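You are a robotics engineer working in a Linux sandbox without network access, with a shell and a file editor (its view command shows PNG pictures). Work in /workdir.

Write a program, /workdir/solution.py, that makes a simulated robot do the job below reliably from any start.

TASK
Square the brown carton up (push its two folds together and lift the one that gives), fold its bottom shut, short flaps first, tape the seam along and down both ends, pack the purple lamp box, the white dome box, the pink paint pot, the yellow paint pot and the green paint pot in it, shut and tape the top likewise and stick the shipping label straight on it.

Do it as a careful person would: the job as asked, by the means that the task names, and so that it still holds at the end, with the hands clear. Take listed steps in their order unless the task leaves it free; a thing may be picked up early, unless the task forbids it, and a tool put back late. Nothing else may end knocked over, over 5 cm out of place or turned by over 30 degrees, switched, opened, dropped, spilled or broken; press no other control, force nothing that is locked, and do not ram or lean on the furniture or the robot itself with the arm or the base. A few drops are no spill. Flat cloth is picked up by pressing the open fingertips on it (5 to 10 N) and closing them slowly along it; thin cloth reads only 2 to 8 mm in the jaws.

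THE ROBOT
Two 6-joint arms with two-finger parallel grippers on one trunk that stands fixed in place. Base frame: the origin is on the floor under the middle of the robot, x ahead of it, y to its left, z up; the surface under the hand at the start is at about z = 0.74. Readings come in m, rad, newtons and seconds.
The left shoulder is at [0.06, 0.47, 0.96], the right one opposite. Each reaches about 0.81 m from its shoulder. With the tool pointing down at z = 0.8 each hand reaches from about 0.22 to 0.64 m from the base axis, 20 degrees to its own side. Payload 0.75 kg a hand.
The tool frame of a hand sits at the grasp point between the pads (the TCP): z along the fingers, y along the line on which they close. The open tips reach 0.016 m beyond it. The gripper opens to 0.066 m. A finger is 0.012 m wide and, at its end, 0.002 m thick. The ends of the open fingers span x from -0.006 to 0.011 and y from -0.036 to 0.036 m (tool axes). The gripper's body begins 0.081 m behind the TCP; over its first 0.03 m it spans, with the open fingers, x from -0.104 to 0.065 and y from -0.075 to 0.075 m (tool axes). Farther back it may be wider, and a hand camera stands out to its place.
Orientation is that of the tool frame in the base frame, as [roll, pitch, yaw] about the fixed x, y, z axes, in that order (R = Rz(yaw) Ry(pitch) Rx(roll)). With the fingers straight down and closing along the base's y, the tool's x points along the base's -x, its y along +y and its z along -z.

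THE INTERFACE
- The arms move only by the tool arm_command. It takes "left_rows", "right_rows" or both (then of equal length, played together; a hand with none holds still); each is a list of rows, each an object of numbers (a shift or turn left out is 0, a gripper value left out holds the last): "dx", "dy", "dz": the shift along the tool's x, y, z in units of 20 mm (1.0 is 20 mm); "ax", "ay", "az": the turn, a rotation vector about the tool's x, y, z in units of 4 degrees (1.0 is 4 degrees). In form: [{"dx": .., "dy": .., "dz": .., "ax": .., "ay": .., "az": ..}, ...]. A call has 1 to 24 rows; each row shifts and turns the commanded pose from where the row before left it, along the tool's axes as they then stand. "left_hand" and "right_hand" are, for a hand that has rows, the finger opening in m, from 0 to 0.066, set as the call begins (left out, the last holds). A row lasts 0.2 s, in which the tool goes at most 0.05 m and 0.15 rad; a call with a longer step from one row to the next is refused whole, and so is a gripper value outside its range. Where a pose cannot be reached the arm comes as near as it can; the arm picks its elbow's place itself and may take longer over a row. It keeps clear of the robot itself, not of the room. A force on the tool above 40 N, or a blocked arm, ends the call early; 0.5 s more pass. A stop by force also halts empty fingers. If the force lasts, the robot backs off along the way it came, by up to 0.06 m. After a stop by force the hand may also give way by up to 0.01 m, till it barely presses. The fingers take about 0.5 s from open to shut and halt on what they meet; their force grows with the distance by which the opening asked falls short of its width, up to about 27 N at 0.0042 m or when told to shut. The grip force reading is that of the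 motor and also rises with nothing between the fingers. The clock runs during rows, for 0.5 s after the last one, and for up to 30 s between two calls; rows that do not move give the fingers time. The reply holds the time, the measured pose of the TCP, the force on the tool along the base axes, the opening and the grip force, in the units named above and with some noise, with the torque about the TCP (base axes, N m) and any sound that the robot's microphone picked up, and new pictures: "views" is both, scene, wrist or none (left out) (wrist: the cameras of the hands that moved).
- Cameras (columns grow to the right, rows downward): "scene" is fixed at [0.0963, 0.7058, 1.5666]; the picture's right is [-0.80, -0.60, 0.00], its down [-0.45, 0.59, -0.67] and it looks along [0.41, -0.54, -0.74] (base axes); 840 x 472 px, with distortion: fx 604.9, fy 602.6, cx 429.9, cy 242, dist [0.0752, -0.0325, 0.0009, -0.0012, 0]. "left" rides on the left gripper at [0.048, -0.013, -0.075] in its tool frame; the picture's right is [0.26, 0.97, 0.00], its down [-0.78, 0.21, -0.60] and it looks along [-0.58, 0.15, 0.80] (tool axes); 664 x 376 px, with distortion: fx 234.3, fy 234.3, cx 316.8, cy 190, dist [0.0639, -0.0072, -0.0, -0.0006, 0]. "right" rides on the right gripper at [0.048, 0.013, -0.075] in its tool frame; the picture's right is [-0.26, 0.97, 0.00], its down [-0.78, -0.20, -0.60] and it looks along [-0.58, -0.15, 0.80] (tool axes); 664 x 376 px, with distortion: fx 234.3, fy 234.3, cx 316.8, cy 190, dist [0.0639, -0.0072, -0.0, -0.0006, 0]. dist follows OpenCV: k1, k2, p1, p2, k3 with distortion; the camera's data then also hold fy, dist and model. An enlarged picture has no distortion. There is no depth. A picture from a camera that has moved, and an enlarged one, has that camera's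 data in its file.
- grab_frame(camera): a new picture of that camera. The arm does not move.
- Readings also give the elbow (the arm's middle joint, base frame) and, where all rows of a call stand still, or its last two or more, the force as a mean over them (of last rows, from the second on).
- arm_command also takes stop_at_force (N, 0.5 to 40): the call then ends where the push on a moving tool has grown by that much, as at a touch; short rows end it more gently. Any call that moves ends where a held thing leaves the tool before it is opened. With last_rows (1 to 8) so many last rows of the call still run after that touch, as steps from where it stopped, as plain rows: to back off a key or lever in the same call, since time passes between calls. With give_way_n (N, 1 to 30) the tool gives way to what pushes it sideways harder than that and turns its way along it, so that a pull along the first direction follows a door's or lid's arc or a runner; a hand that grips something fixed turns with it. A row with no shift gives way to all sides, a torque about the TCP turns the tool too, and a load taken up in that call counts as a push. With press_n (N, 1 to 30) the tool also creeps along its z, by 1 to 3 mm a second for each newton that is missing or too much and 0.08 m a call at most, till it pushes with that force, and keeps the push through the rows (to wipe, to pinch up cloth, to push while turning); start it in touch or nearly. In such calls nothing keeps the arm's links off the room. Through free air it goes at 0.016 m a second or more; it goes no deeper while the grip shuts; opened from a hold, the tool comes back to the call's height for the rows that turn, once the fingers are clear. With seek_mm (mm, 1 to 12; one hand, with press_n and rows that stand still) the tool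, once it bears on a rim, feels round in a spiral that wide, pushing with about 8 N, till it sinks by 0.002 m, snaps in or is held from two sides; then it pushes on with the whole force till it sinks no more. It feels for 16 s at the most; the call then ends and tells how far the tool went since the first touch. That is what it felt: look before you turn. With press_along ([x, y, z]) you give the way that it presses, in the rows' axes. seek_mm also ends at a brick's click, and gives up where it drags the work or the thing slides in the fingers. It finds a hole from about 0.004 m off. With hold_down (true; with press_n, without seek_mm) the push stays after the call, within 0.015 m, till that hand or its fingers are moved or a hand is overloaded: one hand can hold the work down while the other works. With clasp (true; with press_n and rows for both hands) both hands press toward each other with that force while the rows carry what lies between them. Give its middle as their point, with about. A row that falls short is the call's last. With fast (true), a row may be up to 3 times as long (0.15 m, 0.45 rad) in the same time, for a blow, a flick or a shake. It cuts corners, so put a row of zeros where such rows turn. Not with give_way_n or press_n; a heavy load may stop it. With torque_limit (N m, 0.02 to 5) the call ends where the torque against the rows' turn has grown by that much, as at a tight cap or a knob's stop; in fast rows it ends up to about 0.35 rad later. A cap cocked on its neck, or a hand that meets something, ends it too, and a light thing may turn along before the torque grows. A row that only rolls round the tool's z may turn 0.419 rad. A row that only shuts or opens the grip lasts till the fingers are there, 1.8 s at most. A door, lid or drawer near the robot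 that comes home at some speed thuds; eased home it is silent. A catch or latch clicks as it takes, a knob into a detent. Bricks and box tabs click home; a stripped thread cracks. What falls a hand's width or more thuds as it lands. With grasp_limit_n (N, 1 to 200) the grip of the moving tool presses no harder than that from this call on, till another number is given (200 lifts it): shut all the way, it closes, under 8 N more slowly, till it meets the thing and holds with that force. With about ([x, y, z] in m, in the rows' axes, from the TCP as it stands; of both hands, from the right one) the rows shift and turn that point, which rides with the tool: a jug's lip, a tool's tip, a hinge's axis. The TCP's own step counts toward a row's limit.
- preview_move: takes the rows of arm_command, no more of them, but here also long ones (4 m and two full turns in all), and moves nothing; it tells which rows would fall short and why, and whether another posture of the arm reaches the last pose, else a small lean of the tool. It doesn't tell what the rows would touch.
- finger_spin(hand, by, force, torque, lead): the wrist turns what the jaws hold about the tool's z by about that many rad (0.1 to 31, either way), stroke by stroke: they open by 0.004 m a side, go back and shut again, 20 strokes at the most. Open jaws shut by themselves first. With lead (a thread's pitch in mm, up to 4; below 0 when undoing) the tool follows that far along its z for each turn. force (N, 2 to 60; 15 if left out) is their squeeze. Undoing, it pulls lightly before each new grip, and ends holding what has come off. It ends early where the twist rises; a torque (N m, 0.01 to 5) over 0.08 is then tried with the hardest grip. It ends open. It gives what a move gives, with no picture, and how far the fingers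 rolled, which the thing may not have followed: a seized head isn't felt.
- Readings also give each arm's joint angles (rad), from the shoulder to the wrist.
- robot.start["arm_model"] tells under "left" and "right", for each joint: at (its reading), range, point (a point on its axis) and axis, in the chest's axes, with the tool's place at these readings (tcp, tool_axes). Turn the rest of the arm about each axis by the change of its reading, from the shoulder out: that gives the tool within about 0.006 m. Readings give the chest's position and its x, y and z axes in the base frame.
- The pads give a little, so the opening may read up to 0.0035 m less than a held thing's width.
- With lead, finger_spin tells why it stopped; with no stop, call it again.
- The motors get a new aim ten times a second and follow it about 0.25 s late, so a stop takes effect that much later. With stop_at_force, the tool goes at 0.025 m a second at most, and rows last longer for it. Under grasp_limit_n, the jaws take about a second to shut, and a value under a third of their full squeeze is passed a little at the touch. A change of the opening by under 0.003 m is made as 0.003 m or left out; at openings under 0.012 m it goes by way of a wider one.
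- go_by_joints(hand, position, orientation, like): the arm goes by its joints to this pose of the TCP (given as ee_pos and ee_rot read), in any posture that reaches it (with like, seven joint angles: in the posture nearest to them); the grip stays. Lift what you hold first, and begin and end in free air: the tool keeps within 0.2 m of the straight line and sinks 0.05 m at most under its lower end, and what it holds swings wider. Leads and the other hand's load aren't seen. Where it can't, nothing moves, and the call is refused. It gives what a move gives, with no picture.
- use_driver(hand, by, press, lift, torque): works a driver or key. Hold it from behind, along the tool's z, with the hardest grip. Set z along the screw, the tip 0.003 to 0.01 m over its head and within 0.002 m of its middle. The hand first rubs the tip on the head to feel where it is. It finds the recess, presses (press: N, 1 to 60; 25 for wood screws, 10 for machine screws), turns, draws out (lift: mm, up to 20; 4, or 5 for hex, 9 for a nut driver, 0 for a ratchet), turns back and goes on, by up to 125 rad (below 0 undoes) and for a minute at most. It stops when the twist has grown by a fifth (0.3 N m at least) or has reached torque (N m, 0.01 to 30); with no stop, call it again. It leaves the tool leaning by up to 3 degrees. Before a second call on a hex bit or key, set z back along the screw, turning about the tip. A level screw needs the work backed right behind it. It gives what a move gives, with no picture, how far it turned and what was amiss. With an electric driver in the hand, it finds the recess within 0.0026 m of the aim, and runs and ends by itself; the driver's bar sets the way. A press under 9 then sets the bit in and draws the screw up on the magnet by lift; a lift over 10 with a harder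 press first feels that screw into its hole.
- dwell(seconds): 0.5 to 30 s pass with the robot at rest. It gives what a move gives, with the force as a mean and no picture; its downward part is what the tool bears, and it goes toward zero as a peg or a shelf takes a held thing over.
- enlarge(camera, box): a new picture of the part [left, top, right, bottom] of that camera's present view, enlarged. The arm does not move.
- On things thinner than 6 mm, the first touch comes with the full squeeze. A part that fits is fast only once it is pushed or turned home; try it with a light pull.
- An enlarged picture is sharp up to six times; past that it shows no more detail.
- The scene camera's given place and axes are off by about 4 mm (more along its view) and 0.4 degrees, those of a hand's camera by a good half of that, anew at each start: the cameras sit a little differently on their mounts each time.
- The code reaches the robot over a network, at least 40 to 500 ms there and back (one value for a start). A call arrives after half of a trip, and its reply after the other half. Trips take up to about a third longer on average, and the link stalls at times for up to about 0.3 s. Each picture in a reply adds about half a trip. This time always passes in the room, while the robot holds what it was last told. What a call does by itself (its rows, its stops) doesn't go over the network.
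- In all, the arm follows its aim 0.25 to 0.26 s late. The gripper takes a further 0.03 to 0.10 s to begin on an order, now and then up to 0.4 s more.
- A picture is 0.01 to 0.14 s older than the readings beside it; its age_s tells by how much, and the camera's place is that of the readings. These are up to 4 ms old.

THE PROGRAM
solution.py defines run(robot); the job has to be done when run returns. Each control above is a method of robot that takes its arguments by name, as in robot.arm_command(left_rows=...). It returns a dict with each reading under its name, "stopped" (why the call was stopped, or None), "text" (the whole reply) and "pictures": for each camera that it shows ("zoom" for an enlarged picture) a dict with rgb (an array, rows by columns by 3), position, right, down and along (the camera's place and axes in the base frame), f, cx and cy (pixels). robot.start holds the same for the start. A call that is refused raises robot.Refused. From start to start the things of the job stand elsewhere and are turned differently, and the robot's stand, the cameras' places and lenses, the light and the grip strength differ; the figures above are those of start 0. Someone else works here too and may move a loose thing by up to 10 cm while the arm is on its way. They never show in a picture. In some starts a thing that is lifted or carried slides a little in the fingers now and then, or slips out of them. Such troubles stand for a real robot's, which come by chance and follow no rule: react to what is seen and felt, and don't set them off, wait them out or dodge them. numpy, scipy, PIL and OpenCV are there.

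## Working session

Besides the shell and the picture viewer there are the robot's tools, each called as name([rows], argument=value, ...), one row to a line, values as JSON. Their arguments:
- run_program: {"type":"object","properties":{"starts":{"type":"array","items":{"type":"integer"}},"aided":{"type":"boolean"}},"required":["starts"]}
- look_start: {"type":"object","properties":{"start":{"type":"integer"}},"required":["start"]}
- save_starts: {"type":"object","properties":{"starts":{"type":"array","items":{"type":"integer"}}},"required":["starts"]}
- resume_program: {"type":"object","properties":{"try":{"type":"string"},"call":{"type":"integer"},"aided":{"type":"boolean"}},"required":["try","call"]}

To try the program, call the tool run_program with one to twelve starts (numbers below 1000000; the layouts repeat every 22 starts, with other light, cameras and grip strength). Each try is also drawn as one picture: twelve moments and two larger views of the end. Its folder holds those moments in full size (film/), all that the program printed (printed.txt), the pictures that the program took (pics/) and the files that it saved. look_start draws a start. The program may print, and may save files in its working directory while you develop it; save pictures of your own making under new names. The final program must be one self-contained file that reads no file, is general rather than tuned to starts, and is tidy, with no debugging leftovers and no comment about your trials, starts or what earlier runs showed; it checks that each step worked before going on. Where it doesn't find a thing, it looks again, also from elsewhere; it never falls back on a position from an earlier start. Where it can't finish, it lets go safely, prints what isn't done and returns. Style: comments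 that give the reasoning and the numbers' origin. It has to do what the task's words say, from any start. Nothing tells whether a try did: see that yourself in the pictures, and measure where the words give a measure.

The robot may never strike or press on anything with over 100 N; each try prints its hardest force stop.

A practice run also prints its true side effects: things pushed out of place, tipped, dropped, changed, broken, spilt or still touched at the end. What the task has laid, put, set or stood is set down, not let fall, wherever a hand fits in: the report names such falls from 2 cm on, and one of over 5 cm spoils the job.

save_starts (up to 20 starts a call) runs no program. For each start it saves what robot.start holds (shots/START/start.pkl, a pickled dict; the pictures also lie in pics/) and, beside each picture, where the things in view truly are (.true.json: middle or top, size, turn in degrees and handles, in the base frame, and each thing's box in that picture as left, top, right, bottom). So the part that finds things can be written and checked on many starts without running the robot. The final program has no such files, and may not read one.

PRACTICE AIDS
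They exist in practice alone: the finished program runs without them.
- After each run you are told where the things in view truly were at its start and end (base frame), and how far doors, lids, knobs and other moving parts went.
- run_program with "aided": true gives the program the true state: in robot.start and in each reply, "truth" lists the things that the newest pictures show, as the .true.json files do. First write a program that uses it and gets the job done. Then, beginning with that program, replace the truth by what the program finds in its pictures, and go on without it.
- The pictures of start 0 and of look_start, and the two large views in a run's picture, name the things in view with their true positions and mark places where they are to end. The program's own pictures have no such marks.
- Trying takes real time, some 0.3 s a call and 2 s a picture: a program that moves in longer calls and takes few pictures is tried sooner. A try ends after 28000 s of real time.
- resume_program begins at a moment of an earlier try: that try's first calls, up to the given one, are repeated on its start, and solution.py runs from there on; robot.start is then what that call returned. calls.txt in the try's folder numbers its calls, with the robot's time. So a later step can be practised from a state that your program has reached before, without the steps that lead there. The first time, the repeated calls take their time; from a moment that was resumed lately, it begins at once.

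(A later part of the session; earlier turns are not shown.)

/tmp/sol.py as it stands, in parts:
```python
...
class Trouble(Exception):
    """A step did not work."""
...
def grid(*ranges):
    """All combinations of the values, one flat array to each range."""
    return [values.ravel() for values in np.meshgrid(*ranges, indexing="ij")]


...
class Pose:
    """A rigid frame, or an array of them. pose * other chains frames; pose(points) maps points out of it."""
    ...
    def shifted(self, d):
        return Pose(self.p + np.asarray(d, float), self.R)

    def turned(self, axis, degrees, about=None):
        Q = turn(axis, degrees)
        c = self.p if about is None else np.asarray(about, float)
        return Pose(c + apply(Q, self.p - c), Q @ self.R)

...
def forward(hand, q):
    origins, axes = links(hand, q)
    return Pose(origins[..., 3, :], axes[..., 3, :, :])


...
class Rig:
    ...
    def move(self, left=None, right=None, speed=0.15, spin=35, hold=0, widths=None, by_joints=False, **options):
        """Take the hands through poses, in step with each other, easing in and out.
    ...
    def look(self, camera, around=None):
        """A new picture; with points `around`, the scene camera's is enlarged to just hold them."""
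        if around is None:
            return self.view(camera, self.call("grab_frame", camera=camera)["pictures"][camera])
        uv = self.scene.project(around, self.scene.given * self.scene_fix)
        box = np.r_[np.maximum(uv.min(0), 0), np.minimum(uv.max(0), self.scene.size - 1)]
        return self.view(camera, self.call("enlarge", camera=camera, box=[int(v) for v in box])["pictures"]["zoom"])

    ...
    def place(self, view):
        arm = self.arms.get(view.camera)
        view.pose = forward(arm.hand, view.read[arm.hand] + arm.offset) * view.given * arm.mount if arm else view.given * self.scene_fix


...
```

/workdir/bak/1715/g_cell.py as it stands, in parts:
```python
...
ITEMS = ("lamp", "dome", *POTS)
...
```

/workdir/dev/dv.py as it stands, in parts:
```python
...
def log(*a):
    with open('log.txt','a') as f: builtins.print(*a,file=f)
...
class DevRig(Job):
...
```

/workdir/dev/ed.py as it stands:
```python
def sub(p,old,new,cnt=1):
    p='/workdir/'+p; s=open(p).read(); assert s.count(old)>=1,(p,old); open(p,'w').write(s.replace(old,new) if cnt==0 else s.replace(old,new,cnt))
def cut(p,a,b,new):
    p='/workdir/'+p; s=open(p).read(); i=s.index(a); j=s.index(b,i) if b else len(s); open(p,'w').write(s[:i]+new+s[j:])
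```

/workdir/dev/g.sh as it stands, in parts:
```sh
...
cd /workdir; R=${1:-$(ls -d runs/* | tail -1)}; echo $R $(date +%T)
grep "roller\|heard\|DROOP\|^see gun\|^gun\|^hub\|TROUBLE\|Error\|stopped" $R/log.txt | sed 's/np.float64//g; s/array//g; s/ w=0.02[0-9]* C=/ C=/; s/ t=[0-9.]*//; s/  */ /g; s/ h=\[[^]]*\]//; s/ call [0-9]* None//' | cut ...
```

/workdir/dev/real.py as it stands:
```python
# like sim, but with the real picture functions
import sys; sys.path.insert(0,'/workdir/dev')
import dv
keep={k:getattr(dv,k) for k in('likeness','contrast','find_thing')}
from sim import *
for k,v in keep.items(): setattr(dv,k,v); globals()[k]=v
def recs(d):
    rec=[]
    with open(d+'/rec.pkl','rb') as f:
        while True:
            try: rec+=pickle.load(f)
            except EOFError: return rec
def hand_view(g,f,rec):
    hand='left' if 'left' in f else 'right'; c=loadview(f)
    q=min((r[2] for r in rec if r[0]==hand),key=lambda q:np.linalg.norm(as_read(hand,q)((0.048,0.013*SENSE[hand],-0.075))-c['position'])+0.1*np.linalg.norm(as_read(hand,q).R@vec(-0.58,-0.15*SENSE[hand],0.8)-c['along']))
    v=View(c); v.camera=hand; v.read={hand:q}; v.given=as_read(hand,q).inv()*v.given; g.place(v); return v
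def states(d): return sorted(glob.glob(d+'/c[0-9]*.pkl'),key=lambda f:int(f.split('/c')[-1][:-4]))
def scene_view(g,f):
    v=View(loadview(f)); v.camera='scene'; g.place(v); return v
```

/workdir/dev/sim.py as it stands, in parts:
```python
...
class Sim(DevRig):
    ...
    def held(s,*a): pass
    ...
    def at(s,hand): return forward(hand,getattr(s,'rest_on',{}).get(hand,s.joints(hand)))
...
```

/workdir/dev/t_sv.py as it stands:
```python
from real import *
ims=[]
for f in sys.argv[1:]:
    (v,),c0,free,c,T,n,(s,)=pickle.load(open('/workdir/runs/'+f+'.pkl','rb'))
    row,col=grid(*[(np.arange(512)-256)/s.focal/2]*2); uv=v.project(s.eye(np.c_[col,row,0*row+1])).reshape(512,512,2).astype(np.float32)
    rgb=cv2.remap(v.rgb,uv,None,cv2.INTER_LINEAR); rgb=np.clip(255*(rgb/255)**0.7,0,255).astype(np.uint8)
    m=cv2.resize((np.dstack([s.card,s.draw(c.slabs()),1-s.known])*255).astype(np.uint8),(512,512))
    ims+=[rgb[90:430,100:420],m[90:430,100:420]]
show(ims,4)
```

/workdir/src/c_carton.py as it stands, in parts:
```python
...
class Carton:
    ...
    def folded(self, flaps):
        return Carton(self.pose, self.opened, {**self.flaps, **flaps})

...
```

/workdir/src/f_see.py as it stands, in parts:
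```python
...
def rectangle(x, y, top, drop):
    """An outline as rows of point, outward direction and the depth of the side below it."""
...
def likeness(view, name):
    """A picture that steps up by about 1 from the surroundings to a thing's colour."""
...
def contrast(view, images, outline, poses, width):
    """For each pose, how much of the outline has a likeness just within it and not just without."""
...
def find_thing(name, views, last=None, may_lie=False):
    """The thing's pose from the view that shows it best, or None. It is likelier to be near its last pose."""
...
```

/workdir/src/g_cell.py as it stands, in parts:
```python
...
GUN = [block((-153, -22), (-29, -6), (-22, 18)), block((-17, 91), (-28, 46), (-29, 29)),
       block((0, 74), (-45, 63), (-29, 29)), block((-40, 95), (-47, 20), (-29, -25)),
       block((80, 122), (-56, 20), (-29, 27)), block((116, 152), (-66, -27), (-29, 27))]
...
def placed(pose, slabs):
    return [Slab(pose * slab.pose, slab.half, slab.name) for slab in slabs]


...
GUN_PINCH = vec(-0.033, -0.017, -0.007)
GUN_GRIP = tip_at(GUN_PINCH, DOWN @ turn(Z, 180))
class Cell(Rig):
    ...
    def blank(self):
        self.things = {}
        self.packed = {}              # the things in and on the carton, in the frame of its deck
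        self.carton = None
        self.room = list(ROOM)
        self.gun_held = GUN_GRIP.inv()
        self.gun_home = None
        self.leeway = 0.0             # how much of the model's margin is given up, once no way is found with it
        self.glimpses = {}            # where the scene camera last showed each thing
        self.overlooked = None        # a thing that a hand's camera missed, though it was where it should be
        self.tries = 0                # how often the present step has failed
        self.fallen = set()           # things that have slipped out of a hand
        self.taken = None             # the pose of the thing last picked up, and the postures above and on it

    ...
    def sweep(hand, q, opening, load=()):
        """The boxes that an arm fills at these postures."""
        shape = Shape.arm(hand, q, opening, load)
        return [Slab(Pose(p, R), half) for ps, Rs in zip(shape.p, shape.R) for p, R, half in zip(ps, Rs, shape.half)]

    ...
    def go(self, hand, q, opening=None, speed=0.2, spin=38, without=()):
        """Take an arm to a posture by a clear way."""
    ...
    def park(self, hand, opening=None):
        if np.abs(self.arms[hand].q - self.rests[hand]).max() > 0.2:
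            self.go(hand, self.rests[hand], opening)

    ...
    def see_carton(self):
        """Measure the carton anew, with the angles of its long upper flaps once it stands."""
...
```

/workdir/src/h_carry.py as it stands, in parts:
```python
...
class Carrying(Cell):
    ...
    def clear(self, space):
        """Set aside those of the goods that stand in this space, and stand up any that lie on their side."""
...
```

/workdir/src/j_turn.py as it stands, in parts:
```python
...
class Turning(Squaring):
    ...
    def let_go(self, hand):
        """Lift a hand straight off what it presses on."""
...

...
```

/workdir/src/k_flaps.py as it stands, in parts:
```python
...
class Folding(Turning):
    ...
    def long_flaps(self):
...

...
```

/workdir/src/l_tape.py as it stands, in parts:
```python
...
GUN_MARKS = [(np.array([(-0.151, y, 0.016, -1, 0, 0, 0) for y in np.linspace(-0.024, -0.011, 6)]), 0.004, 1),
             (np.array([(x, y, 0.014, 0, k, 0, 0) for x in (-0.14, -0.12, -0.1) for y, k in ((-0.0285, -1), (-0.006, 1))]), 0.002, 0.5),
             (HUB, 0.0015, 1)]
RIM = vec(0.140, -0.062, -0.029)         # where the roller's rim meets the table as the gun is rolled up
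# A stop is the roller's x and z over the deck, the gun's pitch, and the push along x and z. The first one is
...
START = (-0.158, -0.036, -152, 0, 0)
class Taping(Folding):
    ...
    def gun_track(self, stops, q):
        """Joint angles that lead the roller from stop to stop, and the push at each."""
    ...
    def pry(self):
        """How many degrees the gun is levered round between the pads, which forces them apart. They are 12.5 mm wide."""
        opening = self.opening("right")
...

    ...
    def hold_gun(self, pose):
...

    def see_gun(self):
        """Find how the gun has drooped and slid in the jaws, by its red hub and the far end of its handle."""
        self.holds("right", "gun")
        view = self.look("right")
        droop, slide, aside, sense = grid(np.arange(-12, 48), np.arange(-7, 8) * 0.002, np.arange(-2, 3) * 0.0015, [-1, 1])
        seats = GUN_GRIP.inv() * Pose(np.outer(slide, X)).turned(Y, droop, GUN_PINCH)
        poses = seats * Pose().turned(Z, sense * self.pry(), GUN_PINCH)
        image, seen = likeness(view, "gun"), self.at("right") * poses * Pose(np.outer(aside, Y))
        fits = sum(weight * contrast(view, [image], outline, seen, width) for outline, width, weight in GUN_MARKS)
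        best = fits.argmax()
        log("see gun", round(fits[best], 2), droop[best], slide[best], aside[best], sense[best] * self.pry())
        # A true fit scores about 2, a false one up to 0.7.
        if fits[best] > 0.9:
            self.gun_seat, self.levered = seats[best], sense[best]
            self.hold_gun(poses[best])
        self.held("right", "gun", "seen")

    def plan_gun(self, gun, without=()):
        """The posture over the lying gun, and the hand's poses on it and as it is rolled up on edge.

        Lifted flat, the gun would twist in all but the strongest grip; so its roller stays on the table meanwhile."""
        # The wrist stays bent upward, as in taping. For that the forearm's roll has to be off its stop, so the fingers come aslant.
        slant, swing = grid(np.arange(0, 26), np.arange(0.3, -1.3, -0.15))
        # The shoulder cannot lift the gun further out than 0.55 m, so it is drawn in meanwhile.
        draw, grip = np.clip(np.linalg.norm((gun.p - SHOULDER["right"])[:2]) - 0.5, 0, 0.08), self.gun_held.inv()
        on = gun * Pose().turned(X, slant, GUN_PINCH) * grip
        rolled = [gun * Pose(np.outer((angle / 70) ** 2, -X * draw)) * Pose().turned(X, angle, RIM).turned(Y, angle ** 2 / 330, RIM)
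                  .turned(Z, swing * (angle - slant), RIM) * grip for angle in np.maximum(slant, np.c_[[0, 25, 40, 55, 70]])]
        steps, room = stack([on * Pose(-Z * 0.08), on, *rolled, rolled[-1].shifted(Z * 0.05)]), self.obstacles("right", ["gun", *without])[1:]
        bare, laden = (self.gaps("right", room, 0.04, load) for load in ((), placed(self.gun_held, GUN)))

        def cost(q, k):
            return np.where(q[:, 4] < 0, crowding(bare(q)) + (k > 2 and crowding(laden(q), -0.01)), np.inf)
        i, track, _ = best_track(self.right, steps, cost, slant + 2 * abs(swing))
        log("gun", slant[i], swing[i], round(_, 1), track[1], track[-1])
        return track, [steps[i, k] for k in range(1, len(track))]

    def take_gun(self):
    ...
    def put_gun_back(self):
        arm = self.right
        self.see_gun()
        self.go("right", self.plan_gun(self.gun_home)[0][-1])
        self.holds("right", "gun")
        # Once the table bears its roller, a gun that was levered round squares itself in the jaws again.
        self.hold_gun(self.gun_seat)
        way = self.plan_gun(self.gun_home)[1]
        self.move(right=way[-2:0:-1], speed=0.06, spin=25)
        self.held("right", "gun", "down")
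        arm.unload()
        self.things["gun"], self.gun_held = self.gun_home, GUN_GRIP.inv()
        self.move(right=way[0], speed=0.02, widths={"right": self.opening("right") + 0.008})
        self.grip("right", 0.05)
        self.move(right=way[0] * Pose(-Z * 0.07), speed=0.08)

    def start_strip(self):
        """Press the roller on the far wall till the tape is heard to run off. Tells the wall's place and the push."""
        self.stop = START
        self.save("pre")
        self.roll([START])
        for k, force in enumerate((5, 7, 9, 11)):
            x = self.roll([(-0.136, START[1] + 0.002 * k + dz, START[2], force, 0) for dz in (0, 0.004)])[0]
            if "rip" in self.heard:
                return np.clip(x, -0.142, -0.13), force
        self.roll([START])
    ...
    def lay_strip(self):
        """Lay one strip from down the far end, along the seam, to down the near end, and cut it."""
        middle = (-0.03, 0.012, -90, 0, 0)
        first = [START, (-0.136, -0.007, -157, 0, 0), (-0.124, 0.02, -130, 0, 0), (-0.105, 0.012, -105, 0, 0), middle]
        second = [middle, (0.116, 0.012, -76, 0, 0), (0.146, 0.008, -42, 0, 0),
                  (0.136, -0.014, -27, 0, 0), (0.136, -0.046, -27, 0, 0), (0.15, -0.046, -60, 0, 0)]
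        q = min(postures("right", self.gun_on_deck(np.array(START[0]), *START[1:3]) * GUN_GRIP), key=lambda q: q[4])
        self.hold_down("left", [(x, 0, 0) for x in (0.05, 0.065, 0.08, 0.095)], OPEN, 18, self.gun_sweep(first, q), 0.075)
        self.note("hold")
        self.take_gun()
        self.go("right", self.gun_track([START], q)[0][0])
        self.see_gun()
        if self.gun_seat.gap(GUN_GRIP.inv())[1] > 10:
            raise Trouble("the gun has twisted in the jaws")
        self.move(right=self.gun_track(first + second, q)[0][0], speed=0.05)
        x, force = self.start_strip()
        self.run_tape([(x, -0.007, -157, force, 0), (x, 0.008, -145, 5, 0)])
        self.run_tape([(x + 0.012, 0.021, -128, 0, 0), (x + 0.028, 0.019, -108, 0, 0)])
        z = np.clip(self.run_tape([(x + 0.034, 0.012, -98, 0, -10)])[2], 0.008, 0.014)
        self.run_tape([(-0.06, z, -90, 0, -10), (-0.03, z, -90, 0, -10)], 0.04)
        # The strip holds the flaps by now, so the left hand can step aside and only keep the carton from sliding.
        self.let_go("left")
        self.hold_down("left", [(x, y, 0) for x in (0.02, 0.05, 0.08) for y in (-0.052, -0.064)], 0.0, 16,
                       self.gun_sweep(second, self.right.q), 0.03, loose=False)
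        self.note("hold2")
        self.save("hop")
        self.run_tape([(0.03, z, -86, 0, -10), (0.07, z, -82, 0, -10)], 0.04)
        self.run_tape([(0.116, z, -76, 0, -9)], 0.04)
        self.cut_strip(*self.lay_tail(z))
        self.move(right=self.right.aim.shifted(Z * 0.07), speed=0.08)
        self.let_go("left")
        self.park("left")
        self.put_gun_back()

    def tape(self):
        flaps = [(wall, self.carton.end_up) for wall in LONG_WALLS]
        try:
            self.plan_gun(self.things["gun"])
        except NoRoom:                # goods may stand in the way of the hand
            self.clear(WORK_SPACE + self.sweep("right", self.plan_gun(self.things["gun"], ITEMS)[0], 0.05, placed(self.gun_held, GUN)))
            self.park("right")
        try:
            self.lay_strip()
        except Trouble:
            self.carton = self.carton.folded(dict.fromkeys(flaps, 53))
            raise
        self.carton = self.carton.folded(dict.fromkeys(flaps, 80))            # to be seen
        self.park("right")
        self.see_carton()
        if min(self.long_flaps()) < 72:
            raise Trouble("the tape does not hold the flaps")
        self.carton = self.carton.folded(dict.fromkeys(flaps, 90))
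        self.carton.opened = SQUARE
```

```bash
cd /workdir/dev && python - <<'E'
from ed import *
sub('src/l_tape.py','''RIM = vec(''','''HANDLE = rectangle((-151, -30), (-28.5, -6), 16, 38)
HANDLE_MARKS = [(HANDLE[HANDLE[:, 3] < 0], 0.004, 1), (HANDLE[HANDLE[:, 3] == 0], 0.004, 1)]
RIM = vec(''')
cut('src/l_tape.py','''        view = self.look("right")
        droop, slide''','''    def plan_gun''','''        view = self.look("right")
        image = likeness(view, "gun")
        # Once it has slid far, only its handle is left in the picture.
        for marks, droops, slides in ((GUN_MARKS, np.arange(-12, 48), np.arange(-7, 8) * 0.002),
                                      (HANDLE_MARKS, [3], np.arange(0.016, 0.11, 0.003))):
            droop, slide, aside, sense = grid(droops, slides, np.arange(-2, 3) * 0.0015, [-1, 1])
            seats = GUN_GRIP.inv() * Pose(np.outer(slide, X)).turned(Y, droop, GUN_PINCH)
            poses = seats * Pose().turned(Z, sense * self.pry(), GUN_PINCH)
            seen = self.at("right") * poses * Pose(np.outer(aside, Y))
            fits = sum(weight * contrast(view, [image], outline, seen, width) for outline, width, weight in marks)
            best = fits.argmax()
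            log("see gun", round(fits[best], 2), droop[best], slide[best], aside[best], sense[best] * self.pry())
            # A true fit scores 1 to 2, a false one up to 0.7.
            if fits[best] > 0.85 and (marks is GUN_MARKS or slide[best] > 0.025):
                self.gun_seat, self.levered = seats[best], sense[best]
                self.hold_gun(poses[best])
                break
        self.held("right", "gun", "seen")

''')
sub('src/l_tape.py','''        self.move(right=way[0] * Pose(-Z * 0.07), speed=0.08)
''','''        self.move(right=way[0] * Pose(-Z * 0.07), speed=0.08)
        self.things["gun"] = find_thing("gun", [self.look("right")], self.gun_home) or self.gun_home
        log("gun home", self.gun_home.gap(self.things["gun"]))
        if self.gun_astray():
            self.fallen.add("gun")

    def gun_astray(self):
        """Whether it lies well over half of the allowed 5 cm or 30 degrees from its place."""
        distance, angle = self.gun_home.gap(self.things["gun"])
        return distance > 0.03 or angle > 18
''')
sub('src/l_tape.py','''        self.go("right", self.gun_track([START], q)[0][0])
        self.see_gun()
        if self.gun_seat.gap(GUN_GRIP.inv())[1] > 10:
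            raise Trouble("the gun has twisted in the jaws")
        self.move(right=self.gun_track(first + second, q)[0][0], speed=0.05)
''','''        self.go("right", self.gun_track([np.add(START, (-0.005, 0.05, 0, 0, 0))], q)[0][0])
        self.see_gun()
        distance, angle = self.gun_seat.gap(GUN_GRIP.inv())
        if distance > 0.025 or angle > 10:
            raise Trouble("the gun has shifted in the jaws")
        self.move(right=self.gun_track(first + second, q)[0][0], speed=0.06)
''')
cut('src/l_tape.py','''        self.move(right=self.right.aim.shifted(Z * 0.07), speed=0.08)
        self.let_go("left")''',None,'''
    def tape(self):
        flaps = [(wall, self.carton.end_up) for wall in LONG_WALLS]
        # A trouble after the cut calls for no second strip.
        if not self.strip_laid:
            try:
                self.plan_gun(self.things["gun"])
            except NoRoom:            # goods may stand in the way of the hand
                self.clear(WORK_SPACE + self.sweep("right", self.plan_gun(self.things["gun"], ITEMS)[0], 0.05, placed(self.gun_held, GUN)))
                self.park("right")
            try:
                self.lay_strip()
            except Trouble:
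                self.carton = self.carton.folded(dict.fromkeys(flaps, 53))
                raise
            self.strip_laid = True
            self.move(right=self.right.aim.shifted(Z * 0.07), speed=0.08)
            self.let_go("left")
            self.park("left")
            self.put_gun_back()
        if self.gun_astray() and self.tries < 4:
            self.take_gun()
            self.put_gun_back()
        self.park("right")
        # Loose flaps spring back to 53 degrees. Shut ones hardly show in the outline, and may read as low as 69.
        self.carton = self.carton.folded(dict.fromkeys(flaps, 80))
        self.see_carton()
        self.strip_laid = False
        if min(self.long_flaps()) < 63:
            raise Trouble("the tape does not hold the flaps")
        self.carton = self.carton.folded(dict.fromkeys(flaps, 90))
        self.carton.opened = SQUARE
''')
sub('src/g_cell.py','''        self.gun_home = None
''','''        self.gun_home = None
        self.strip_laid = False       # whether the present taping has got as far as the cut
''')
E
cat > t_gun.py <<'E'
from real import *
class R: start={}
d='/workdir/runs/100_start53'; g=DevRig(R(),d+'/c488.pkl'); rec=recs(d); open('log.txt','w')
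g.holds=g.held=lambda *a:None
for n,P in ((214,0),(538,6.6),(551,22.7),(557,5),(590,0)):
    v=hand_view(g,f'{d}/pics/{n}_right.png',rec); g.pry=lambda:P; g.look=lambda *a:v; g.at=lambda h:forward(h,v.read[h]+g.right.offset)
    log(n); g.see_gun()
print(open('log.txt').read())
E
python t_gun.py; cd ..; sed 's/np.float64//g' runs/100_start49/log.txt | awk '/^=== 5 /{p=1} /^=== 6 /{p=0} p' | cut -c1-220 | head -70; cat src/j_turn.py
```

```text
214
see gun 1.99 4 0.0 0.0 0
538
see gun 0.18 47 -0.002 -0.003 -6.6
see gun 0.67 3 0.08799999999999998 0.003 6.6
551
see gun 0.29 -10 -0.006 -0.0015 -22.7
see gun 0.18 3 0.09399999999999999 -0.003 -22.7
557
see gun 0.15 -8 0.014 0.003 -5
see gun 1.22 3 0.07299999999999998 -0.003 -5
590
see gun 2.04 7 0.002 0.0 0

=== 5 lay_down n 213 clock 587.5
   SAW n=214 d=0.007 moved=5 mid=[ 0.391 -0.024  0.876] open=89.0 f-1=90 b-1=90 | err=[-0.4 -1.9 -0.1] [-0.1  0.   3.8] true open=91 90 90
SAVED lay_down_-1_0 after call 216
  turn left ('back', 1) 5.45 1 [-0.1104 -0.      0.0439] [0.8572 0.     0.515 ]
  turn left ('back', 1) 5.45 0.5 [-0.1104 -0.      0.0439] [0.8572 0.     0.515 ]
  turn left ('back', 1) 5.45 2 [-0.1104 -0.      0.0439] [0.8572 0.     0.515 ]
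lay left back 0.42131047691673196 -40 5.45 inf
  turn left ('back', 1) 5.45 1 [-0.1104 -0.      0.0439] [0.8572 0.     0.515 ]
  turn left ('back', 1) 5.45 0.5 [-0.1104 -0.      0.0439] [0.8572 0.     0.515 ]
  turn left ('back', 1) 5.45 2 [-0.1104 -0.      0.0439] [0.8572 0.     0.515 ]
lay left back 0.42131047691673196 -20 5.45 inf
  turn left ('back', 1) 5.45 1 [-0.1104 -0.      0.0439] [0.8572 0.     0.515 ]
  turn left ('back', 1) 5.45 0.5 [-0.1104 -0.      0.0439] [0.8572 0.     0.515 ]
  turn left ('back', 1) 5.45 2 [-0.1104 -0.      0.0439] [0.8572 0.     0.515 ]
  turn left ('back', 1) 0.72 1 [-0.0041  0.      0.0731] [ 0.5    0.    -0.866]
  turn left ('back', 1) 0.72 0.5 [-0.0041  0.      0.0731] [ 0.5    0.    -0.866]
  turn left ('back', 1) 0.72 2 [-0.0041  0.      0.0731] [ 0.5    0.    -0.866]
lay left back 0.42131047691673196 0 5.45 6.17
  turn left ('back', 1) 6.84 1 [-0.1104 -0.      0.0439] [0.8572 0.     0.515 ]
  turn left ('back', 1) 6.84 0.5 [-0.1104 -0.      0.0439] [0.8572 0.     0.515 ]
  turn left ('back', 1) 6.84 2 [-0.1104 -0.      0.0439] [0.8572 0.     0.515 ]
  turn left ('back', 1) 0.25 1 [-0.0041  0.      0.0731] [ 0.5    0.    -0.866]
  turn left ('back', 1) 0.25 0.5 [-0.0041  0.      0.0731] [ 0.5    0.    -0.866]
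  turn left ('back', 1) 0.25 2 [-0.0041  0.      0.0731] [ 0.5    0.    -0.866]
lay left back 0.42131047691673196 20 6.84 7.09
  turn left ('back', 1) 5.45 1 [-0.1104 -0.      0.0439] [0.8572 0.     0.515 ]
  turn left ('back', 1) 5.45 0.5 [-0.1104 -0.      0.0439] [0.8572 0.     0.515 ]
  turn left ('back', 1) 5.45 2 [-0.1104 -0.      0.0439] [0.8572 0.     0.515 ]
lay left back 0.471310476916732 -40 5.45 inf
  turn left ('back', 1) 5.55 1 [-0.1104 -0.      0.0439] [0.8572 0.     0.515 ]
  turn left ('back', 1) 5.55 0.5 [-0.1104 -0.      0.0439] [0.8572 0.     0.515 ]
  turn left ('back', 1) 5.55 2 [-0.1104 -0.      0.0439] [0.8572 0.     0.515 ]
lay left back 0.471310476916732 -20 5.55 inf
  turn left ('back', 1) 6.87 1 [-0.1104 -0.      0.0439] [0.8572 0.     0.515 ]
  turn left ('back', 1) 6.87 0.5 [-0.1104 -0.      0.0439] [0.8572 0.     0.515 ]
  turn left ('back', 1) 6.87 2 [-0.1104 -0.      0.0439] [0.8572 0.     0.515 ]
  turn left ('back', 1) 5.36 1 [0.0056 0.     0.0707] [ 0.766   0.     -0.6428]
  turn left ('back', 1) 5.36 0.5 [0.0056 0.     0.0707] [ 0.766   0.     -0.6428]
  turn left ('back', 1) 5.36 2 [0.0056 0.     0.0707] [ 0.766   0.     -0.6428]
lay left back 0.471310476916732 0 6.87 12.23
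  turn left ('back', 1) 5.75 1 [-0.1104 -0.      0.0439] [0.8572 0.     0.515 ]
  turn left ('back', 1) 5.75 0.5 [-0.1104 -0.      0.0439] [0.8572 0.     0.515 ]
  turn left ('back', 1) 5.75 2 [-0.1104 -0.      0.0439] [0.8572 0.     0.515 ]
  turn left ('back', 1) 0.25 1 [-0.0041  0.      0.0731] [ 0.5    0.    -0.866]
  turn left ('back', 1) 0.25 0.5 [-0.0041  0.      0.0731] [ 0.5    0.    -0.866]
  turn left ('back', 1) 0.25 2 [-0.0041  0.      0.0731] [ 0.5    0.    -0.866]
lay left back 0.471310476916732 20 5.75 6.0
lay down left 6.001098521750457
route 0.01 6
hold 0.1664999527190067 [ 0.9427  0.5878  1.0992 -0.0125  1.2804 -2.5466]
   SAW n=225 d=0.006 moved=8 mid=[ 0.398 -0.019  0.876] open=89.0 f-1=90 b-1=90 | err=[ 6.   2.7 -0.3] [-0.1  0.   0.7] true open=91 90 90
TROUBLE 225 the carton was moved lay_down:160 hold_down:39 press_on:27 confirm_carton:228
[trouble] n=225 t=618.6
   l p=[0.334 0.138 0.805] e=[ 2 -1 -1] a=[ 0.  -0.2 -0. ] F=[-2  1  3] w=0.026 eq=[-0.3  0.4 -0.4 -0.3 -0.1 -0.1] q=[ 0.99  0.48  2.42  0.35 -0.8  -0.1 ]
   r p=[ 0.385 -0.029  0.986] e=[-1 -2  1] a=[-0.5  0.1  0.2] F=[-5 -7 -3] w=0.0 eq=[ 0.   0.  -0.3 -0.2  0.8 -0.2] q=[ 0.94  0.58  0.98 -0.01  1.42 -2.55]
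   CARTON  n=225: c=[0.334, -0.081, 0.876] yaw=-44.0 tilt=90 Bb=90 Fb=90 Lb=94 Rb=93 Bt=0 Lt=0 Bw=89 Lw=91
   SAW n=236 d=0.006 moved=9 mid=[ 0.391 -0.024  0.876] open=89.0 f-1=90 b-1=90 | err=[-1.1 -2.3 -0.1] [-0.   0.   4.1] true open=91 90 90
SAVED lay_down_-1_1 after call 238
  turn left ('back', 1) 5.85 1 [-0.1104 -0.      0.0439] [0.8572 0.     0.515 ]
  turn left ('back', 1) 5.85 0.5 [-0.1104 -0.      0.0439] [0.8572 0.     0.515 ]
  turn left ('back', 1) 5.85 2 [-0.1104 -0.      0.0439] [0.8572 0.     0.515 ]
lay left back 0.4206210843419613 -40 5.85 inf
  turn left ('back', 1) 5.85 1 [-0.1104 -0.      0.0439] [0.8572 0.     0.515 ]
  turn left ('back', 1) 5.85 0.5 [-0.1104 -0.      0.0439] [0.8572 0.     0.515 ]
  turn left ('back', 1) 5.85 2 [-0.1104 -0.      0.0439] [0.8572 0.     0.515 ]
lay left back 0.4206210843419613 -20 5.85 inf
  turn left ('back', 1) 5.85 1 [-0.1104 -0.      0.0439] [0.8572 0.     0.515 ]
  turn left ('back', 1) 5.85 0.5 [-0.1104 -0.      0.0439] [0.8572 0.     0.515 ]
  turn left ('back', 1) 5.85 2 [-0.1104 -0.      0.0439] [0.8572 0.     0.515 ]
  turn left ('back', 1) 0.68 1 [-0.0041  0.      0.0731] [ 0.5    0.    -0.866]


# ------------------------------------------------------- turning the carton

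class Turning(Squaring):

    def station(self, end):
        """The carton as it stands to be worked on, that end up: slantwise, which keeps both wrists off their stops."""
        y, yaw = (-0.03, 132) if end < 0 else (-0.01, 138)
        return upright_carton(max(0.39, self.edge + 0.1), y, np.radians(yaw), end)

    def press_on(self, hand, face, places, opening, force, clear_of, height, carton, loose=False):
        """Press a hand on the best of these places of a level face; if open, it straddles the face's x axis."""
        arm = self.arms[hand]
        lean, roll = grid(np.arange(-50, 51, 10), [0, 180])
        R = face.R @ (turn(Y, lean) @ DOWN @ turn(Z, roll) if opening else leanings(40, 10, 30))
        place, which = grid(np.arange(len(places)), np.arange(len(R)))
        poses = touching(face(np.array(places)[place]), -Z, R[which], opening)
        to_carton = self.gaps(hand, carton.slabs(), opening, tips=3)
        to_rest = self.gaps(hand, self.obstacles(hand, ["carton"], other_arm=False) + clear_of, opening)
        _, (above, on), _ = best_track(arm, stack([poses.shifted(Z * height), poses]),
                                       lambda q, k: crowding(to_rest(q)) + crowding(to_carton(q), 0, 0.004),
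                                       4 * (1 + poses.R[:, 2, 2]) + 0.2 * place)
        log("hold", _, on)
        self.go(hand, above, opening)
        if loose:
            self.confirm_carton()
        self.move(**{hand: forward(hand, on)}, speed=0.05)
        self.move(**{hand: arm.pressing(on, -Z * force)}, speed=0.03, hold=1)
        self.carton = carton
        log("pressed", hand, np.round((self.at(hand).p - forward(hand, on).p) * 1000, 1))
        # On a shut carton the hand comes to rest within 5 mm of the height expected.
        if abs(self.at(hand).p[2] - forward(hand, on).p[2]) > 0.009 + 0.001 * self.tries:
            raise Trouble(f"the {hand} hand did not come to rest on the carton")

    def hold_down(self, hand, places, opening, force, clear_of, height, loose=True):
        """Hold the upper flaps shut."""
        shut = self.carton.folded({(wall, self.carton.end_up): 90 for wall in WALLS})
        self.press_on(hand, self.carton.deck, places, opening, force, clear_of, height, shut, loose)

    def let_go(self, hand):
        """Lift a hand straight off what it presses on."""
        self.move(**{hand: self.at(hand).shifted(Z * 0.03)}, speed=0.05)

    @staticmethod
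    def turning_way(carton, goal, haste, count=13):
        """Poses of the carton's middle as it is turned over its long axis and swung to the goal."""
        a, b = carton.middle, goal.middle
        swing = np.degrees(np.arctan2(np.cross(a.R[:, 0], b.R[:, 0])[2], a.R[:, 0] @ b.R[:, 0]))
        pitch = np.degrees(rotvec(a.R.T @ turn(Z, -swing) @ b.R)[0])
        corners = a.inv()(np.concatenate([slab.corners() for slab in carton.slabs()]))
        # An open tube shears shut if its long axis dips by a few degrees; the other way it stays square.
        raised = 0 if carton.shut else 8
        way = []
        for t in np.linspace(0, 1, count):
            R = turn(Z, swing * t ** haste) @ a.R @ turn(X, pitch * t)
            R = turn(np.cross(R[:, 0], Z), raised * np.sin(np.pi * t)) @ R
            p = a.p + (b.p - a.p) * t
            way.append(Pose((p[0], p[1], TABLE + 0.02 - (corners @ R[2]).min()), R))
        return [a] + way + [b]

    def plan_turn(self, hand, carton, flap, grips, ready, price, goal, opening, pushed=()):
        """The cost and a hand's track, by the best of these grips on a flap, to turn the carton to the goal."""
        held, off = (carton.middle.inv() * carton.flap(*flap)[0] * poses for poses in (grips, ready))
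        room = self.obstacles(hand, ["carton"], other_arm=False)
        on_way = self.gaps(hand, room, opening)
        before, after = (self.gaps(hand, room + [s for s in c.slabs() if s.name not in (flap, *pushed)], opening)
                         for c in (carton, goal))
        found = [(np.inf, None)]
        for haste in (1, 0.5, 2):
            way = self.turning_way(carton, goal, haste)
            sweep = Shape.of(*[placed(pose * carton.middle.inv(), carton.slabs()) for pose in way])
            gap = sweep.gaps(Shape.of(room[1:])).min()
            steps = [carton.middle * off] + [pose * held for pose in way] + [goal.middle * off]
            gaps = [before] * 2 + [on_way] * (len(steps) - 4) + [after] * 2
            try:
                _, track, cost = best_track(self.arms[hand], stack(steps), lambda q, k: crowding(gaps[k](q)), price + crowding(gap))
                found.append((cost, track))
                log("  turn", hand, flap, round(cost, 2), haste, grips[_].p, grips[_].R[:, 2])
            except Trouble:
                pass
        return min(found, key=lambda f: f[0])

    def pinches(self, hand):
        """The 4 mm board reads about 2.4 mm in the jaws."""
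        if not 0.001 < self.opening(hand) < 0.012:
            raise Trouble(f"the {hand} hand has no hold of the flap")

    def turn_carton(self, hand, track, goal):
        """Carry the pinched carton along a track and set it down."""
        arm, poses = self.arms[hand], [forward(hand, q) for q in track]
        self.note("pinched")
        self.pinches(hand)
        arm.weight = (1.5, poses[1].inv()(self.carton.middle.p))
        self.move(**{hand: poses[2:-2]}, speed=0.1, spin=25)
        self.note("turned")
        log("pinch", self.opening(hand))
        arm.weight = (0.0, TIP)
        self.pinches(hand)
        self.move(**{hand: poses[-2].shifted(-0.001 * Z)}, speed=0.04)
        self.note("down")
        self.carton = goal

    def plan_stand(self, carton, end):
        """The best way to pinch the lying carton's upper flap and stand it at the station, that end up."""
        wall, goal = max(LONG_WALLS, key=lambda name: carton.wall(name)[0].p[2]), self.station(end)
        along, slant, roll = grid([-0.03, -0.015, 0, 0.015, 0.03], np.arange(-60, 61, 10), [0, 180])
        grips = tip_at(np.outer(along, X) + Z * (FLAP - 0.028), turn(Y, slant) @ DOWN @ turn(Z, roll))
        price = 20 * np.abs(along) + (slant / 60) ** 2
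        return min([(*self.plan_turn(hand, carton, (wall, end), grips, grips.shifted(Z * 0.05), price, goal, 0.04), hand, goal) for hand in HANDS],
                   key=lambda f: f[0])

    def stand_up(self, end):
        if self.carton.stands and self.carton.end_up == end:
            return
        if self.carton.opened < 85 and not self.carton.shut:
            self.square()
        _, track, hand, goal = self.plan_stand(self.carton, end)
        log("stand", hand, _)
        if track is None:
            raise NoRoom("there is no room to stand the carton up")
        self.go(hand, track[0], 0.04)
        self.confirm_carton()
        self.move(**{hand: forward(hand, track[1])}, speed=0.08)
        self.grip(hand, 0.0)
        self.turn_carton(hand, track, goal)
        self.grip(hand, 0.04)
        self.move(**{hand: forward(hand, track[-1])}, speed=0.1)

    def plan_lay(self):
        """The best way to pinch a long flap of the upturned carton by its side edge and lay the carton on its side."""
        carton, found = self.carton, []
        depth, radius, slant, roll = grid([0.018, 0.024], [0.04, 0.048, 0.056], np.arange(15, 36, 4), [0, 180])
        for hand in HANDS:
            beside = max(SHORT_WALLS, key=lambda name: -SENSE[hand] * carton.wall(name)[0].p[1])
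            for wall in LONG_WALLS:
                flap, half = carton.folded({(wall, 1): 0}).flap(wall, 1)
                side = np.sign(flap.inv()(carton.wall(beside)[0].p)[0])
                grips = tip_at(np.c_[side * (half - depth), 0 * depth, radius], turn(Y, -side * (90 - slant)) @ turn(Z, roll))
                lying = axes_zy(flap.R[:, 1] * [-1, -1, 0], -Z) @ flap.R.T @ carton.pose.R
                for x, swing in zip(*grid(carton.middle.p[0] + vec(0.03, 0.08), [-40, -20, 0, 20, 40])):
                    middle = Pose((x, -0.01, TABLE + WIDE / 2 + BOARD), turn(Z, swing) @ lying)
                    goal = Carton(middle * carton.middle.inv() * carton.pose, carton.opened, carton.flaps)
                    cost, track = self.plan_turn(hand, carton, (wall, 1), grips, grips * Pose(-Z * 0.048),
                                                 3 - 40 * depth - 30 * radius, goal, 0.026, [(beside, 1)])
                    if track is not None:
                        found.append((cost + self.plan_stand(goal, 1)[0], track, hand, goal))
                        log("lay", hand, wall, x, swing, round(cost, 2), round(found[-1][0], 2))
        if not found:
            raise NoRoom("there is no room to lay the carton down")
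        return min(found, key=lambda f: f[0])

    def lay_down(self):
        if not self.carton.stands:
            return
        _, track, hand, goal = self.plan_lay()
        log("lay down", hand, _)
        other = OTHER[hand]
        self.go(hand, track[0], 0.026)
        self.hold_down(other, [(x, 0, 0) for x in (0, -0.03, 0.03)], 0.0, 20, self.sweep(hand, track[:2], 0.026), 0.04)
        self.move(**{hand: forward(hand, track[1])}, speed=0.04)
        self.note("in")
        self.grip(hand, 0.0)
        self.let_go(other)
        self.park(other)
        self.turn_carton(hand, track, goal)
        # The short flap wedges the inner finger, which would drag the carton along as it draws out.
        wall = max((goal.wall(name)[0] for name in LONG_WALLS), key=lambda frame: frame.p[2])
        face = wall * Pose(-Y * BOARD / 2, turn(X, 90))
        self.press_on(other, face, [(x, 0, 0) for x in (0, -0.04, 0.04)], 0.0, 12, self.sweep(hand, track[-2:], 0.026), 0.04, goal)
        self.grip(hand, 0.012)
        self.move(**{hand: forward(hand, track[-1])}, speed=0.06)
        self.let_go(other)
```

```bash
cd /workdir/dev && python - <<'E'
from ed import *
sub('src/l_tape.py','''HANDLE = rectangle((-151, -30), (-28.5, -6), 16, 38)
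HANDLE_MARKS = [(HANDLE[HANDLE[:, 3] < 0], 0.004, 1), (HANDLE[HANDLE[:, 3] == 0], 0.004, 1)]
''','''HANDLE = rectangle((-151, -30), (-28.5, -6), 16, 38)
''')
cut('src/l_tape.py','''        image = likeness(view, "gun")
        # Once it has slid far''','''    def plan_gun''','''        droop, slide, aside, sense = grid(np.arange(-12, 48), np.arange(-7, 8) * 0.002, np.arange(-2, 3) * 0.0015, [-1, 1])
        seats = GUN_GRIP.inv() * Pose(np.outer(slide, X)).turned(Y, droop, GUN_PINCH)
        poses = seats * Pose().turned(Z, sense * self.pry(), GUN_PINCH)
        image, seen = likeness(view, "gun"), self.at("right") * poses * Pose(np.outer(aside, Y))
        fits = sum(weight * contrast(view, [image], outline, seen, width) for outline, width, weight in GUN_MARKS)
        best = fits.argmax()
        log("see gun", round(fits[best], 2), droop[best], slide[best], aside[best], sense[best] * self.pry())
        # A true fit scores 1 to 2, a false one up to 0.7.
        if fits[best] > 0.9:
            self.gun_seat, self.levered = seats[best], sense[best]
            self.hold_gun(poses[best])
        else:
            # If it has slid far, only its handle is left in the picture, which tells just how far.
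            droop, slide, angle = grid(np.arange(-12, 48, 4), np.arange(-0.012, 0.11, 0.004), np.arange(-24, 25, 3))
            seen = self.at("right") * GUN_GRIP.inv() * Pose(np.outer(slide, X)).turned(Y, droop, GUN_PINCH).turned(Z, angle, GUN_PINCH)
            fits = sum(contrast(view, [image], HANDLE[HANDLE[:, 3] == facing], seen, 0.004) for facing in (-1, 0))
            log("slid", fits.max(), slide[fits.argmax()])
            if fits.max() > 1 and slide[fits.argmax()] > 0.016:
                self.gun_seat = GUN_GRIP.inv() * Pose(X * slide[fits.argmax()])
                self.hold_gun(self.gun_seat)
        self.held("right", "gun", "seen")

''')
E
python t_gun.py; cd ..; sed 's/np.float64//g' runs/100_start49/log.txt | awk '/^=== 5 /{p=1} /^=== 6 /{p=0} p' | grep -v "^  turn\|^lay " | cut -c1-220 | tail -42; cd dev; python t_sv.py 100_start49/see214 100_start49/see225 099_start44/$(grep -B1 "TROUBLE.*lay_down" ../runs/099_start44/log.txt | head -1 | sed 's/.*n=\([0-9]*\).*/see\1/'); grep -A1 "^=== 5" ../runs/099_*/log.txt ../runs/100_*/log.txt | grep SAW | sed 's/.*start//; s/.log.txt-.*| / /'
```

```text
214
see gun 1.99 4 0.0 0.0 0
538
see gun 0.18 47 -0.002 -0.003 -6.6
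slid 1.5934712010271408 0.08
551
see gun 0.29 -10 -0.006 -0.0015 -22.7
slid 1.1160998003823417 0.07200000000000001
557
see gun 0.15 -8 0.014 0.003 -5
slid 1.2308468993972328 0.07200000000000001
590
see gun 2.04 7 0.002 0.0 0

   SAW n=236 d=0.006 moved=9 mid=[ 0.391 -0.024  0.876] open=89.0 f-1=90 b-1=90 | err=[-1.1 -2.3 -0.1] [-0.   0.   4.1] true open=91 90 90
SAVED lay_down_-1_1 after call 238
hold 0.15947176554702922 [ 0.9429  0.5849  1.1044 -0.0113  1.2782 -2.5533]
   SAW n=246 d=0.007 moved=9 mid=[ 0.398 -0.019  0.876] open=89.0 f-1=90 b-1=90 | err=[ 6.1  2.8 -0.3] [-0.1  0.   0.7] true open=91 90 90
pressed right [-1.3  1.2 -0.8]
[in] n=249 t=673.8
   l p=[0.356 0.117 0.773] e=[-6  5 -8] a=[ 1.5  1.3 -0.2] F=[-10  10   2] w=0.0261 eq=[ 0.2  0.2  0.8  0.1  1.  -0.1] q=[ 0.97  0.61  2.28  0.34 -0.75 -0.11]
   r p=[ 0.386 -0.03   0.944] e=[ 4  1 25] a=[ 2.1 -1.9 -0.3] F=[ 0 -4 20] w=0.0 eq=[-0.1 -2.4 -0.4 -0.4  0.   0.2] q=[ 0.94  0.58  1.11 -0.02  1.28 -2.55]
   CARTON  n=249: c=[0.335, -0.083, 0.876] yaw=-45.0 tilt=90 Bb=90 Fb=90 Lb=93 Rb=93 Bt=0 Lt=9 Bw=89 Lw=91
[pinched] n=253 t=684.8
   l p=[0.361 0.112 0.778] e=[-1  0 -3] a=[ 0.5  0.3 -0.2] F=[-1  2  2] w=0.0 eq=[ 0.1  0.4 -0.2  0.1  0.4 -0.3] q=[ 0.96  0.61  2.26  0.34 -0.76 -0.11]
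   r p=[ 0.233 -0.47   1.039] e=[-1  0  0] a=[0.1 0.2 0.3] F=[3 1 2] w=0.0 eq=[-0.2 -0.1  0.   0.2  0.3 -0.5] q=[-0.   -0.8   2.3   0.    1.4  -0.01]
   CARTON  n=253: c=[0.336, -0.089, 0.876] yaw=-49.0 tilt=90 Bb=90 Fb=90 Lb=93 Bt=0 Ft=1 Lt=1 Bw=89 Lw=91
TROUBLE 253 the left hand has no hold of the flap lay_down:166 turn_carton:93 pinches:87
[trouble] n=253 t=684.8
   l p=[0.361 0.112 0.778] e=[-1  0 -3] a=[ 0.5  0.3 -0.2] F=[-1  2  2] w=0.0 eq=[ 0.1  0.4 -0.2  0.1  0.4 -0.3] q=[ 0.96  0.61  2.26  0.34 -0.76 -0.11]
   r p=[ 0.233 -0.47   1.039] e=[-1  0  0] a=[0.1 0.2 0.3] F=[3 1 2] w=0.0 eq=[-0.2 -0.1  0.   0.2  0.3 -0.5] q=[-0.   -0.8   2.3   0.    1.4  -0.01]
   CARTON  n=253: c=[0.336, -0.089, 0.876] yaw=-49.0 tilt=90 Bb=90 Fb=90 Lb=93 Bt=0 Ft=1 Lt=1 Bw=89 Lw=91
   SAW n=261 d=0.007 moved=17 mid=[ 0.402 -0.037  0.876] open=89.0 f-1=90 b-1=90 | err=[ 1.7 -1.3 -0.2] [-0.   0.   2.6] true open=91 90 90
SAVED lay_down_-1_2 after call 263
hold 0.13439170733142008 [ 0.9195  0.5731  1.1245 -0.0296  1.2718 -2.4479]
   SAW n=272 d=0.013 moved=4 mid=[ 0.404 -0.034  0.876] open=89.0 f-1=90 b-1=90 | err=[ 4.1  2.4 -0.3] [-0.1 -0.   1.8] true open=91 90 90
pressed right [-1.1  0.6 -1. ]
[in] n=275 t=736.1
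   l p=[0.385 0.107 0.774] e=[-5  5 -6] a=[ 1.1  0.8 -0.1] F=[-7  6  2] w=0.026 eq=[ 0.1  0.2  0.9  0.1  0.3 -0.2] q=[ 0.85  0.67  2.21  0.04 -0.81 -0.02]
   r p=[ 0.395 -0.04   0.944] e=[ 2  4 24] a=[ 2.2 -2.2  0.1] F=[ 0  0 20] w=0.0 eq=[ 0.3 -2.3 -0.5 -0.4 -0.3  0.2] q=[ 0.92  0.57  1.13 -0.04  1.27 -2.44]
   CARTON  n=275: c=[0.336, -0.09, 0.876] yaw=-49.0 tilt=90 Bb=90 Fb=90 Lb=93 Rb=93 Bt=-0 Lt=19 Bw=89 Lw=91
[pinched] n=279 t=746.6
   l p=[0.389 0.106 0.775] e=[-1  4 -5] a=[ 1.2  0.3 -0.1] F=[-2  1  0] w=0.0025 eq=[-0.1  0.3  0.3  0.1  0.6 -0.7] q=[ 0.84  0.67  2.2   0.04 -0.81 -0.02]
   r p=[ 0.233 -0.468  1.039] e=[-1  1  0] a=[0.1 0.5 0.1] F=[3 0 2] w=0.0 eq=[ 0.4  0.1 -0.1  0.1  0.5  0.3] q=[ 0.01 -0.8   2.3   0.    1.41  0.01]
   CARTON  n=279: c=[0.343, -0.097, 0.877] yaw=-47.0 tilt=90 Bb=90 Lb=93 Bt=-0 Ft=1 Lt=15 Bw=89 Lw=91
[turned] n=281 t=753.3
   l p=[0.376 0.127 0.936] e=[-1  2  0] a=[-0.2  0.3  0.2] F=[-1  4  2] w=0.0025 eq=[ 0.1 -0.3  0.3  0.5  0.1  0.2] q=[ 1.24  0.52  2.05  1.3  -1.4  -2.11]
   r p=[ 0.232 -0.468  1.038] e=[-2  1 -1] a=[ 0.2  0.5 -0.2] F=[3 0 1] w=0.0 eq=[ 0.4 -0.1  0.1  0.1  0.5  0.6] q=[ 0.01 -0.8   2.3   0.    1.41  0.01]
   CARTON  n=281: c=[0.435, -0.01, 0.759] yaw=-27.0 tilt=1 Bb=90 Fb=90 Lb=92 Bt=-0 Ft=1 Lt=15 Bw=89 Lw=91
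pinch 0.0025
[down] n=282 t=754.8
   l p=[0.376 0.125 0.915] e=[-1  1  0] a=[ 0.  -0.   0.1] F=[-1  4  2] w=0.0025 eq=[ 0.1  0.   0.1  0.1 -0.1  0.1] q=[ 1.24  0.59  2.04  1.29 -1.41 -2.06]
   r p=[ 0.233 -0.468  1.038] e=[-2  1 -1] a=[ 0.2  0.4 -0.2] F=[2 0 2] w=0.0 eq=[ 0.4 -0.1  0.1  0.1  0.4  0.6] q=[ 0.01 -0.8   2.3   0.    1.41  0.01]
   CARTON  n=282: c=[0.437, -0.015, 0.742] yaw=-27.0 tilt=0 Bb=90 Fb=90 Lb=92 Bt=-0 Ft=1 Lt=15 Bw=89 Lw=91
hold 0.29672360143991655 [0.8533 0.6096 1.1304 0.0975 1.0648 2.3337]
pressed right [-2.   1.4  0. ]
37 err=[ 0.2 -1.9 -0.1] [0.  0.1 0.1] true open=88 90 90
40 err=[ 1.4 -2.  -0.4] [ 0.  -0.   0.2] true open=90 90 90
41 err=[ 0.4 -2.1 -0.3] [0.  0.  0.1] true open=90 90 90
44 err=[ 4.5  0.  -0.1] [0.1 0.1 0.6] true open=92 90 90
46 err=[ 0.7  3.6 -0.1] [-0.   0.   0.3] true open=89 90 90
51 err=[ 0.4 -1.6 -0.3] [0.  0.  0.2] true open=91 90 90
43 err=[-2.7 -0.5 -0.2] [0.3 0.1 1.1] true open=89 90 90
45 err=[ 0.1  4.4 -0.1] [-0.1  0.  -0.1] true open=89 90 90
47 err=[ 0.7  2.8 -0. ] [-0.   0.1  0. ] true open=89 90 90
48 err=[ 1.5  2.  -0.1] [-0.1 -0.   0.3] true open=88 90 90
49 err=[-0.4 -1.9 -0.1] [-0.1  0.   3.8] true open=91 90 90
50 err=[-2.1 -3.2 -0.1] [ 0.1 -0.1  0.1] true open=88 90 90
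53 err=[ 5.8 -1.7 -0.1] [0.1 0.  0.6] true open=91 90 90
54 err=[0.4 3.  0. ] [-0.2  0.  -1.3] true open=88 90 90
55 err=[-1.6  3.9 -0.1] [-0.1  0.   1.3] true open=90 90 90
57 err=[ 0.7 -1.5 -0.1] [-0.3 -0.2 -1.6] true open=89 90 90
58 err=[-1.2  1.1 -0.1] [0.  0.  1.4] true open=90 90 90Traceback (most recent call last):
  File "/workdir/dev/t_sv.py", line 4, in <module>
    (v,),c0,free,c,T,n,(s,)=pickle.load(open('/workdir/runs/'+f+'.pkl','rb'))
                                        ~~~~^^^^^^^^^^^^^^^^^^^^^^^^^^^^^^^^
FileNotFoundError: [Errno 2] No such file or directory: '/workdir/runs/099_start44/see92.pkl'
```

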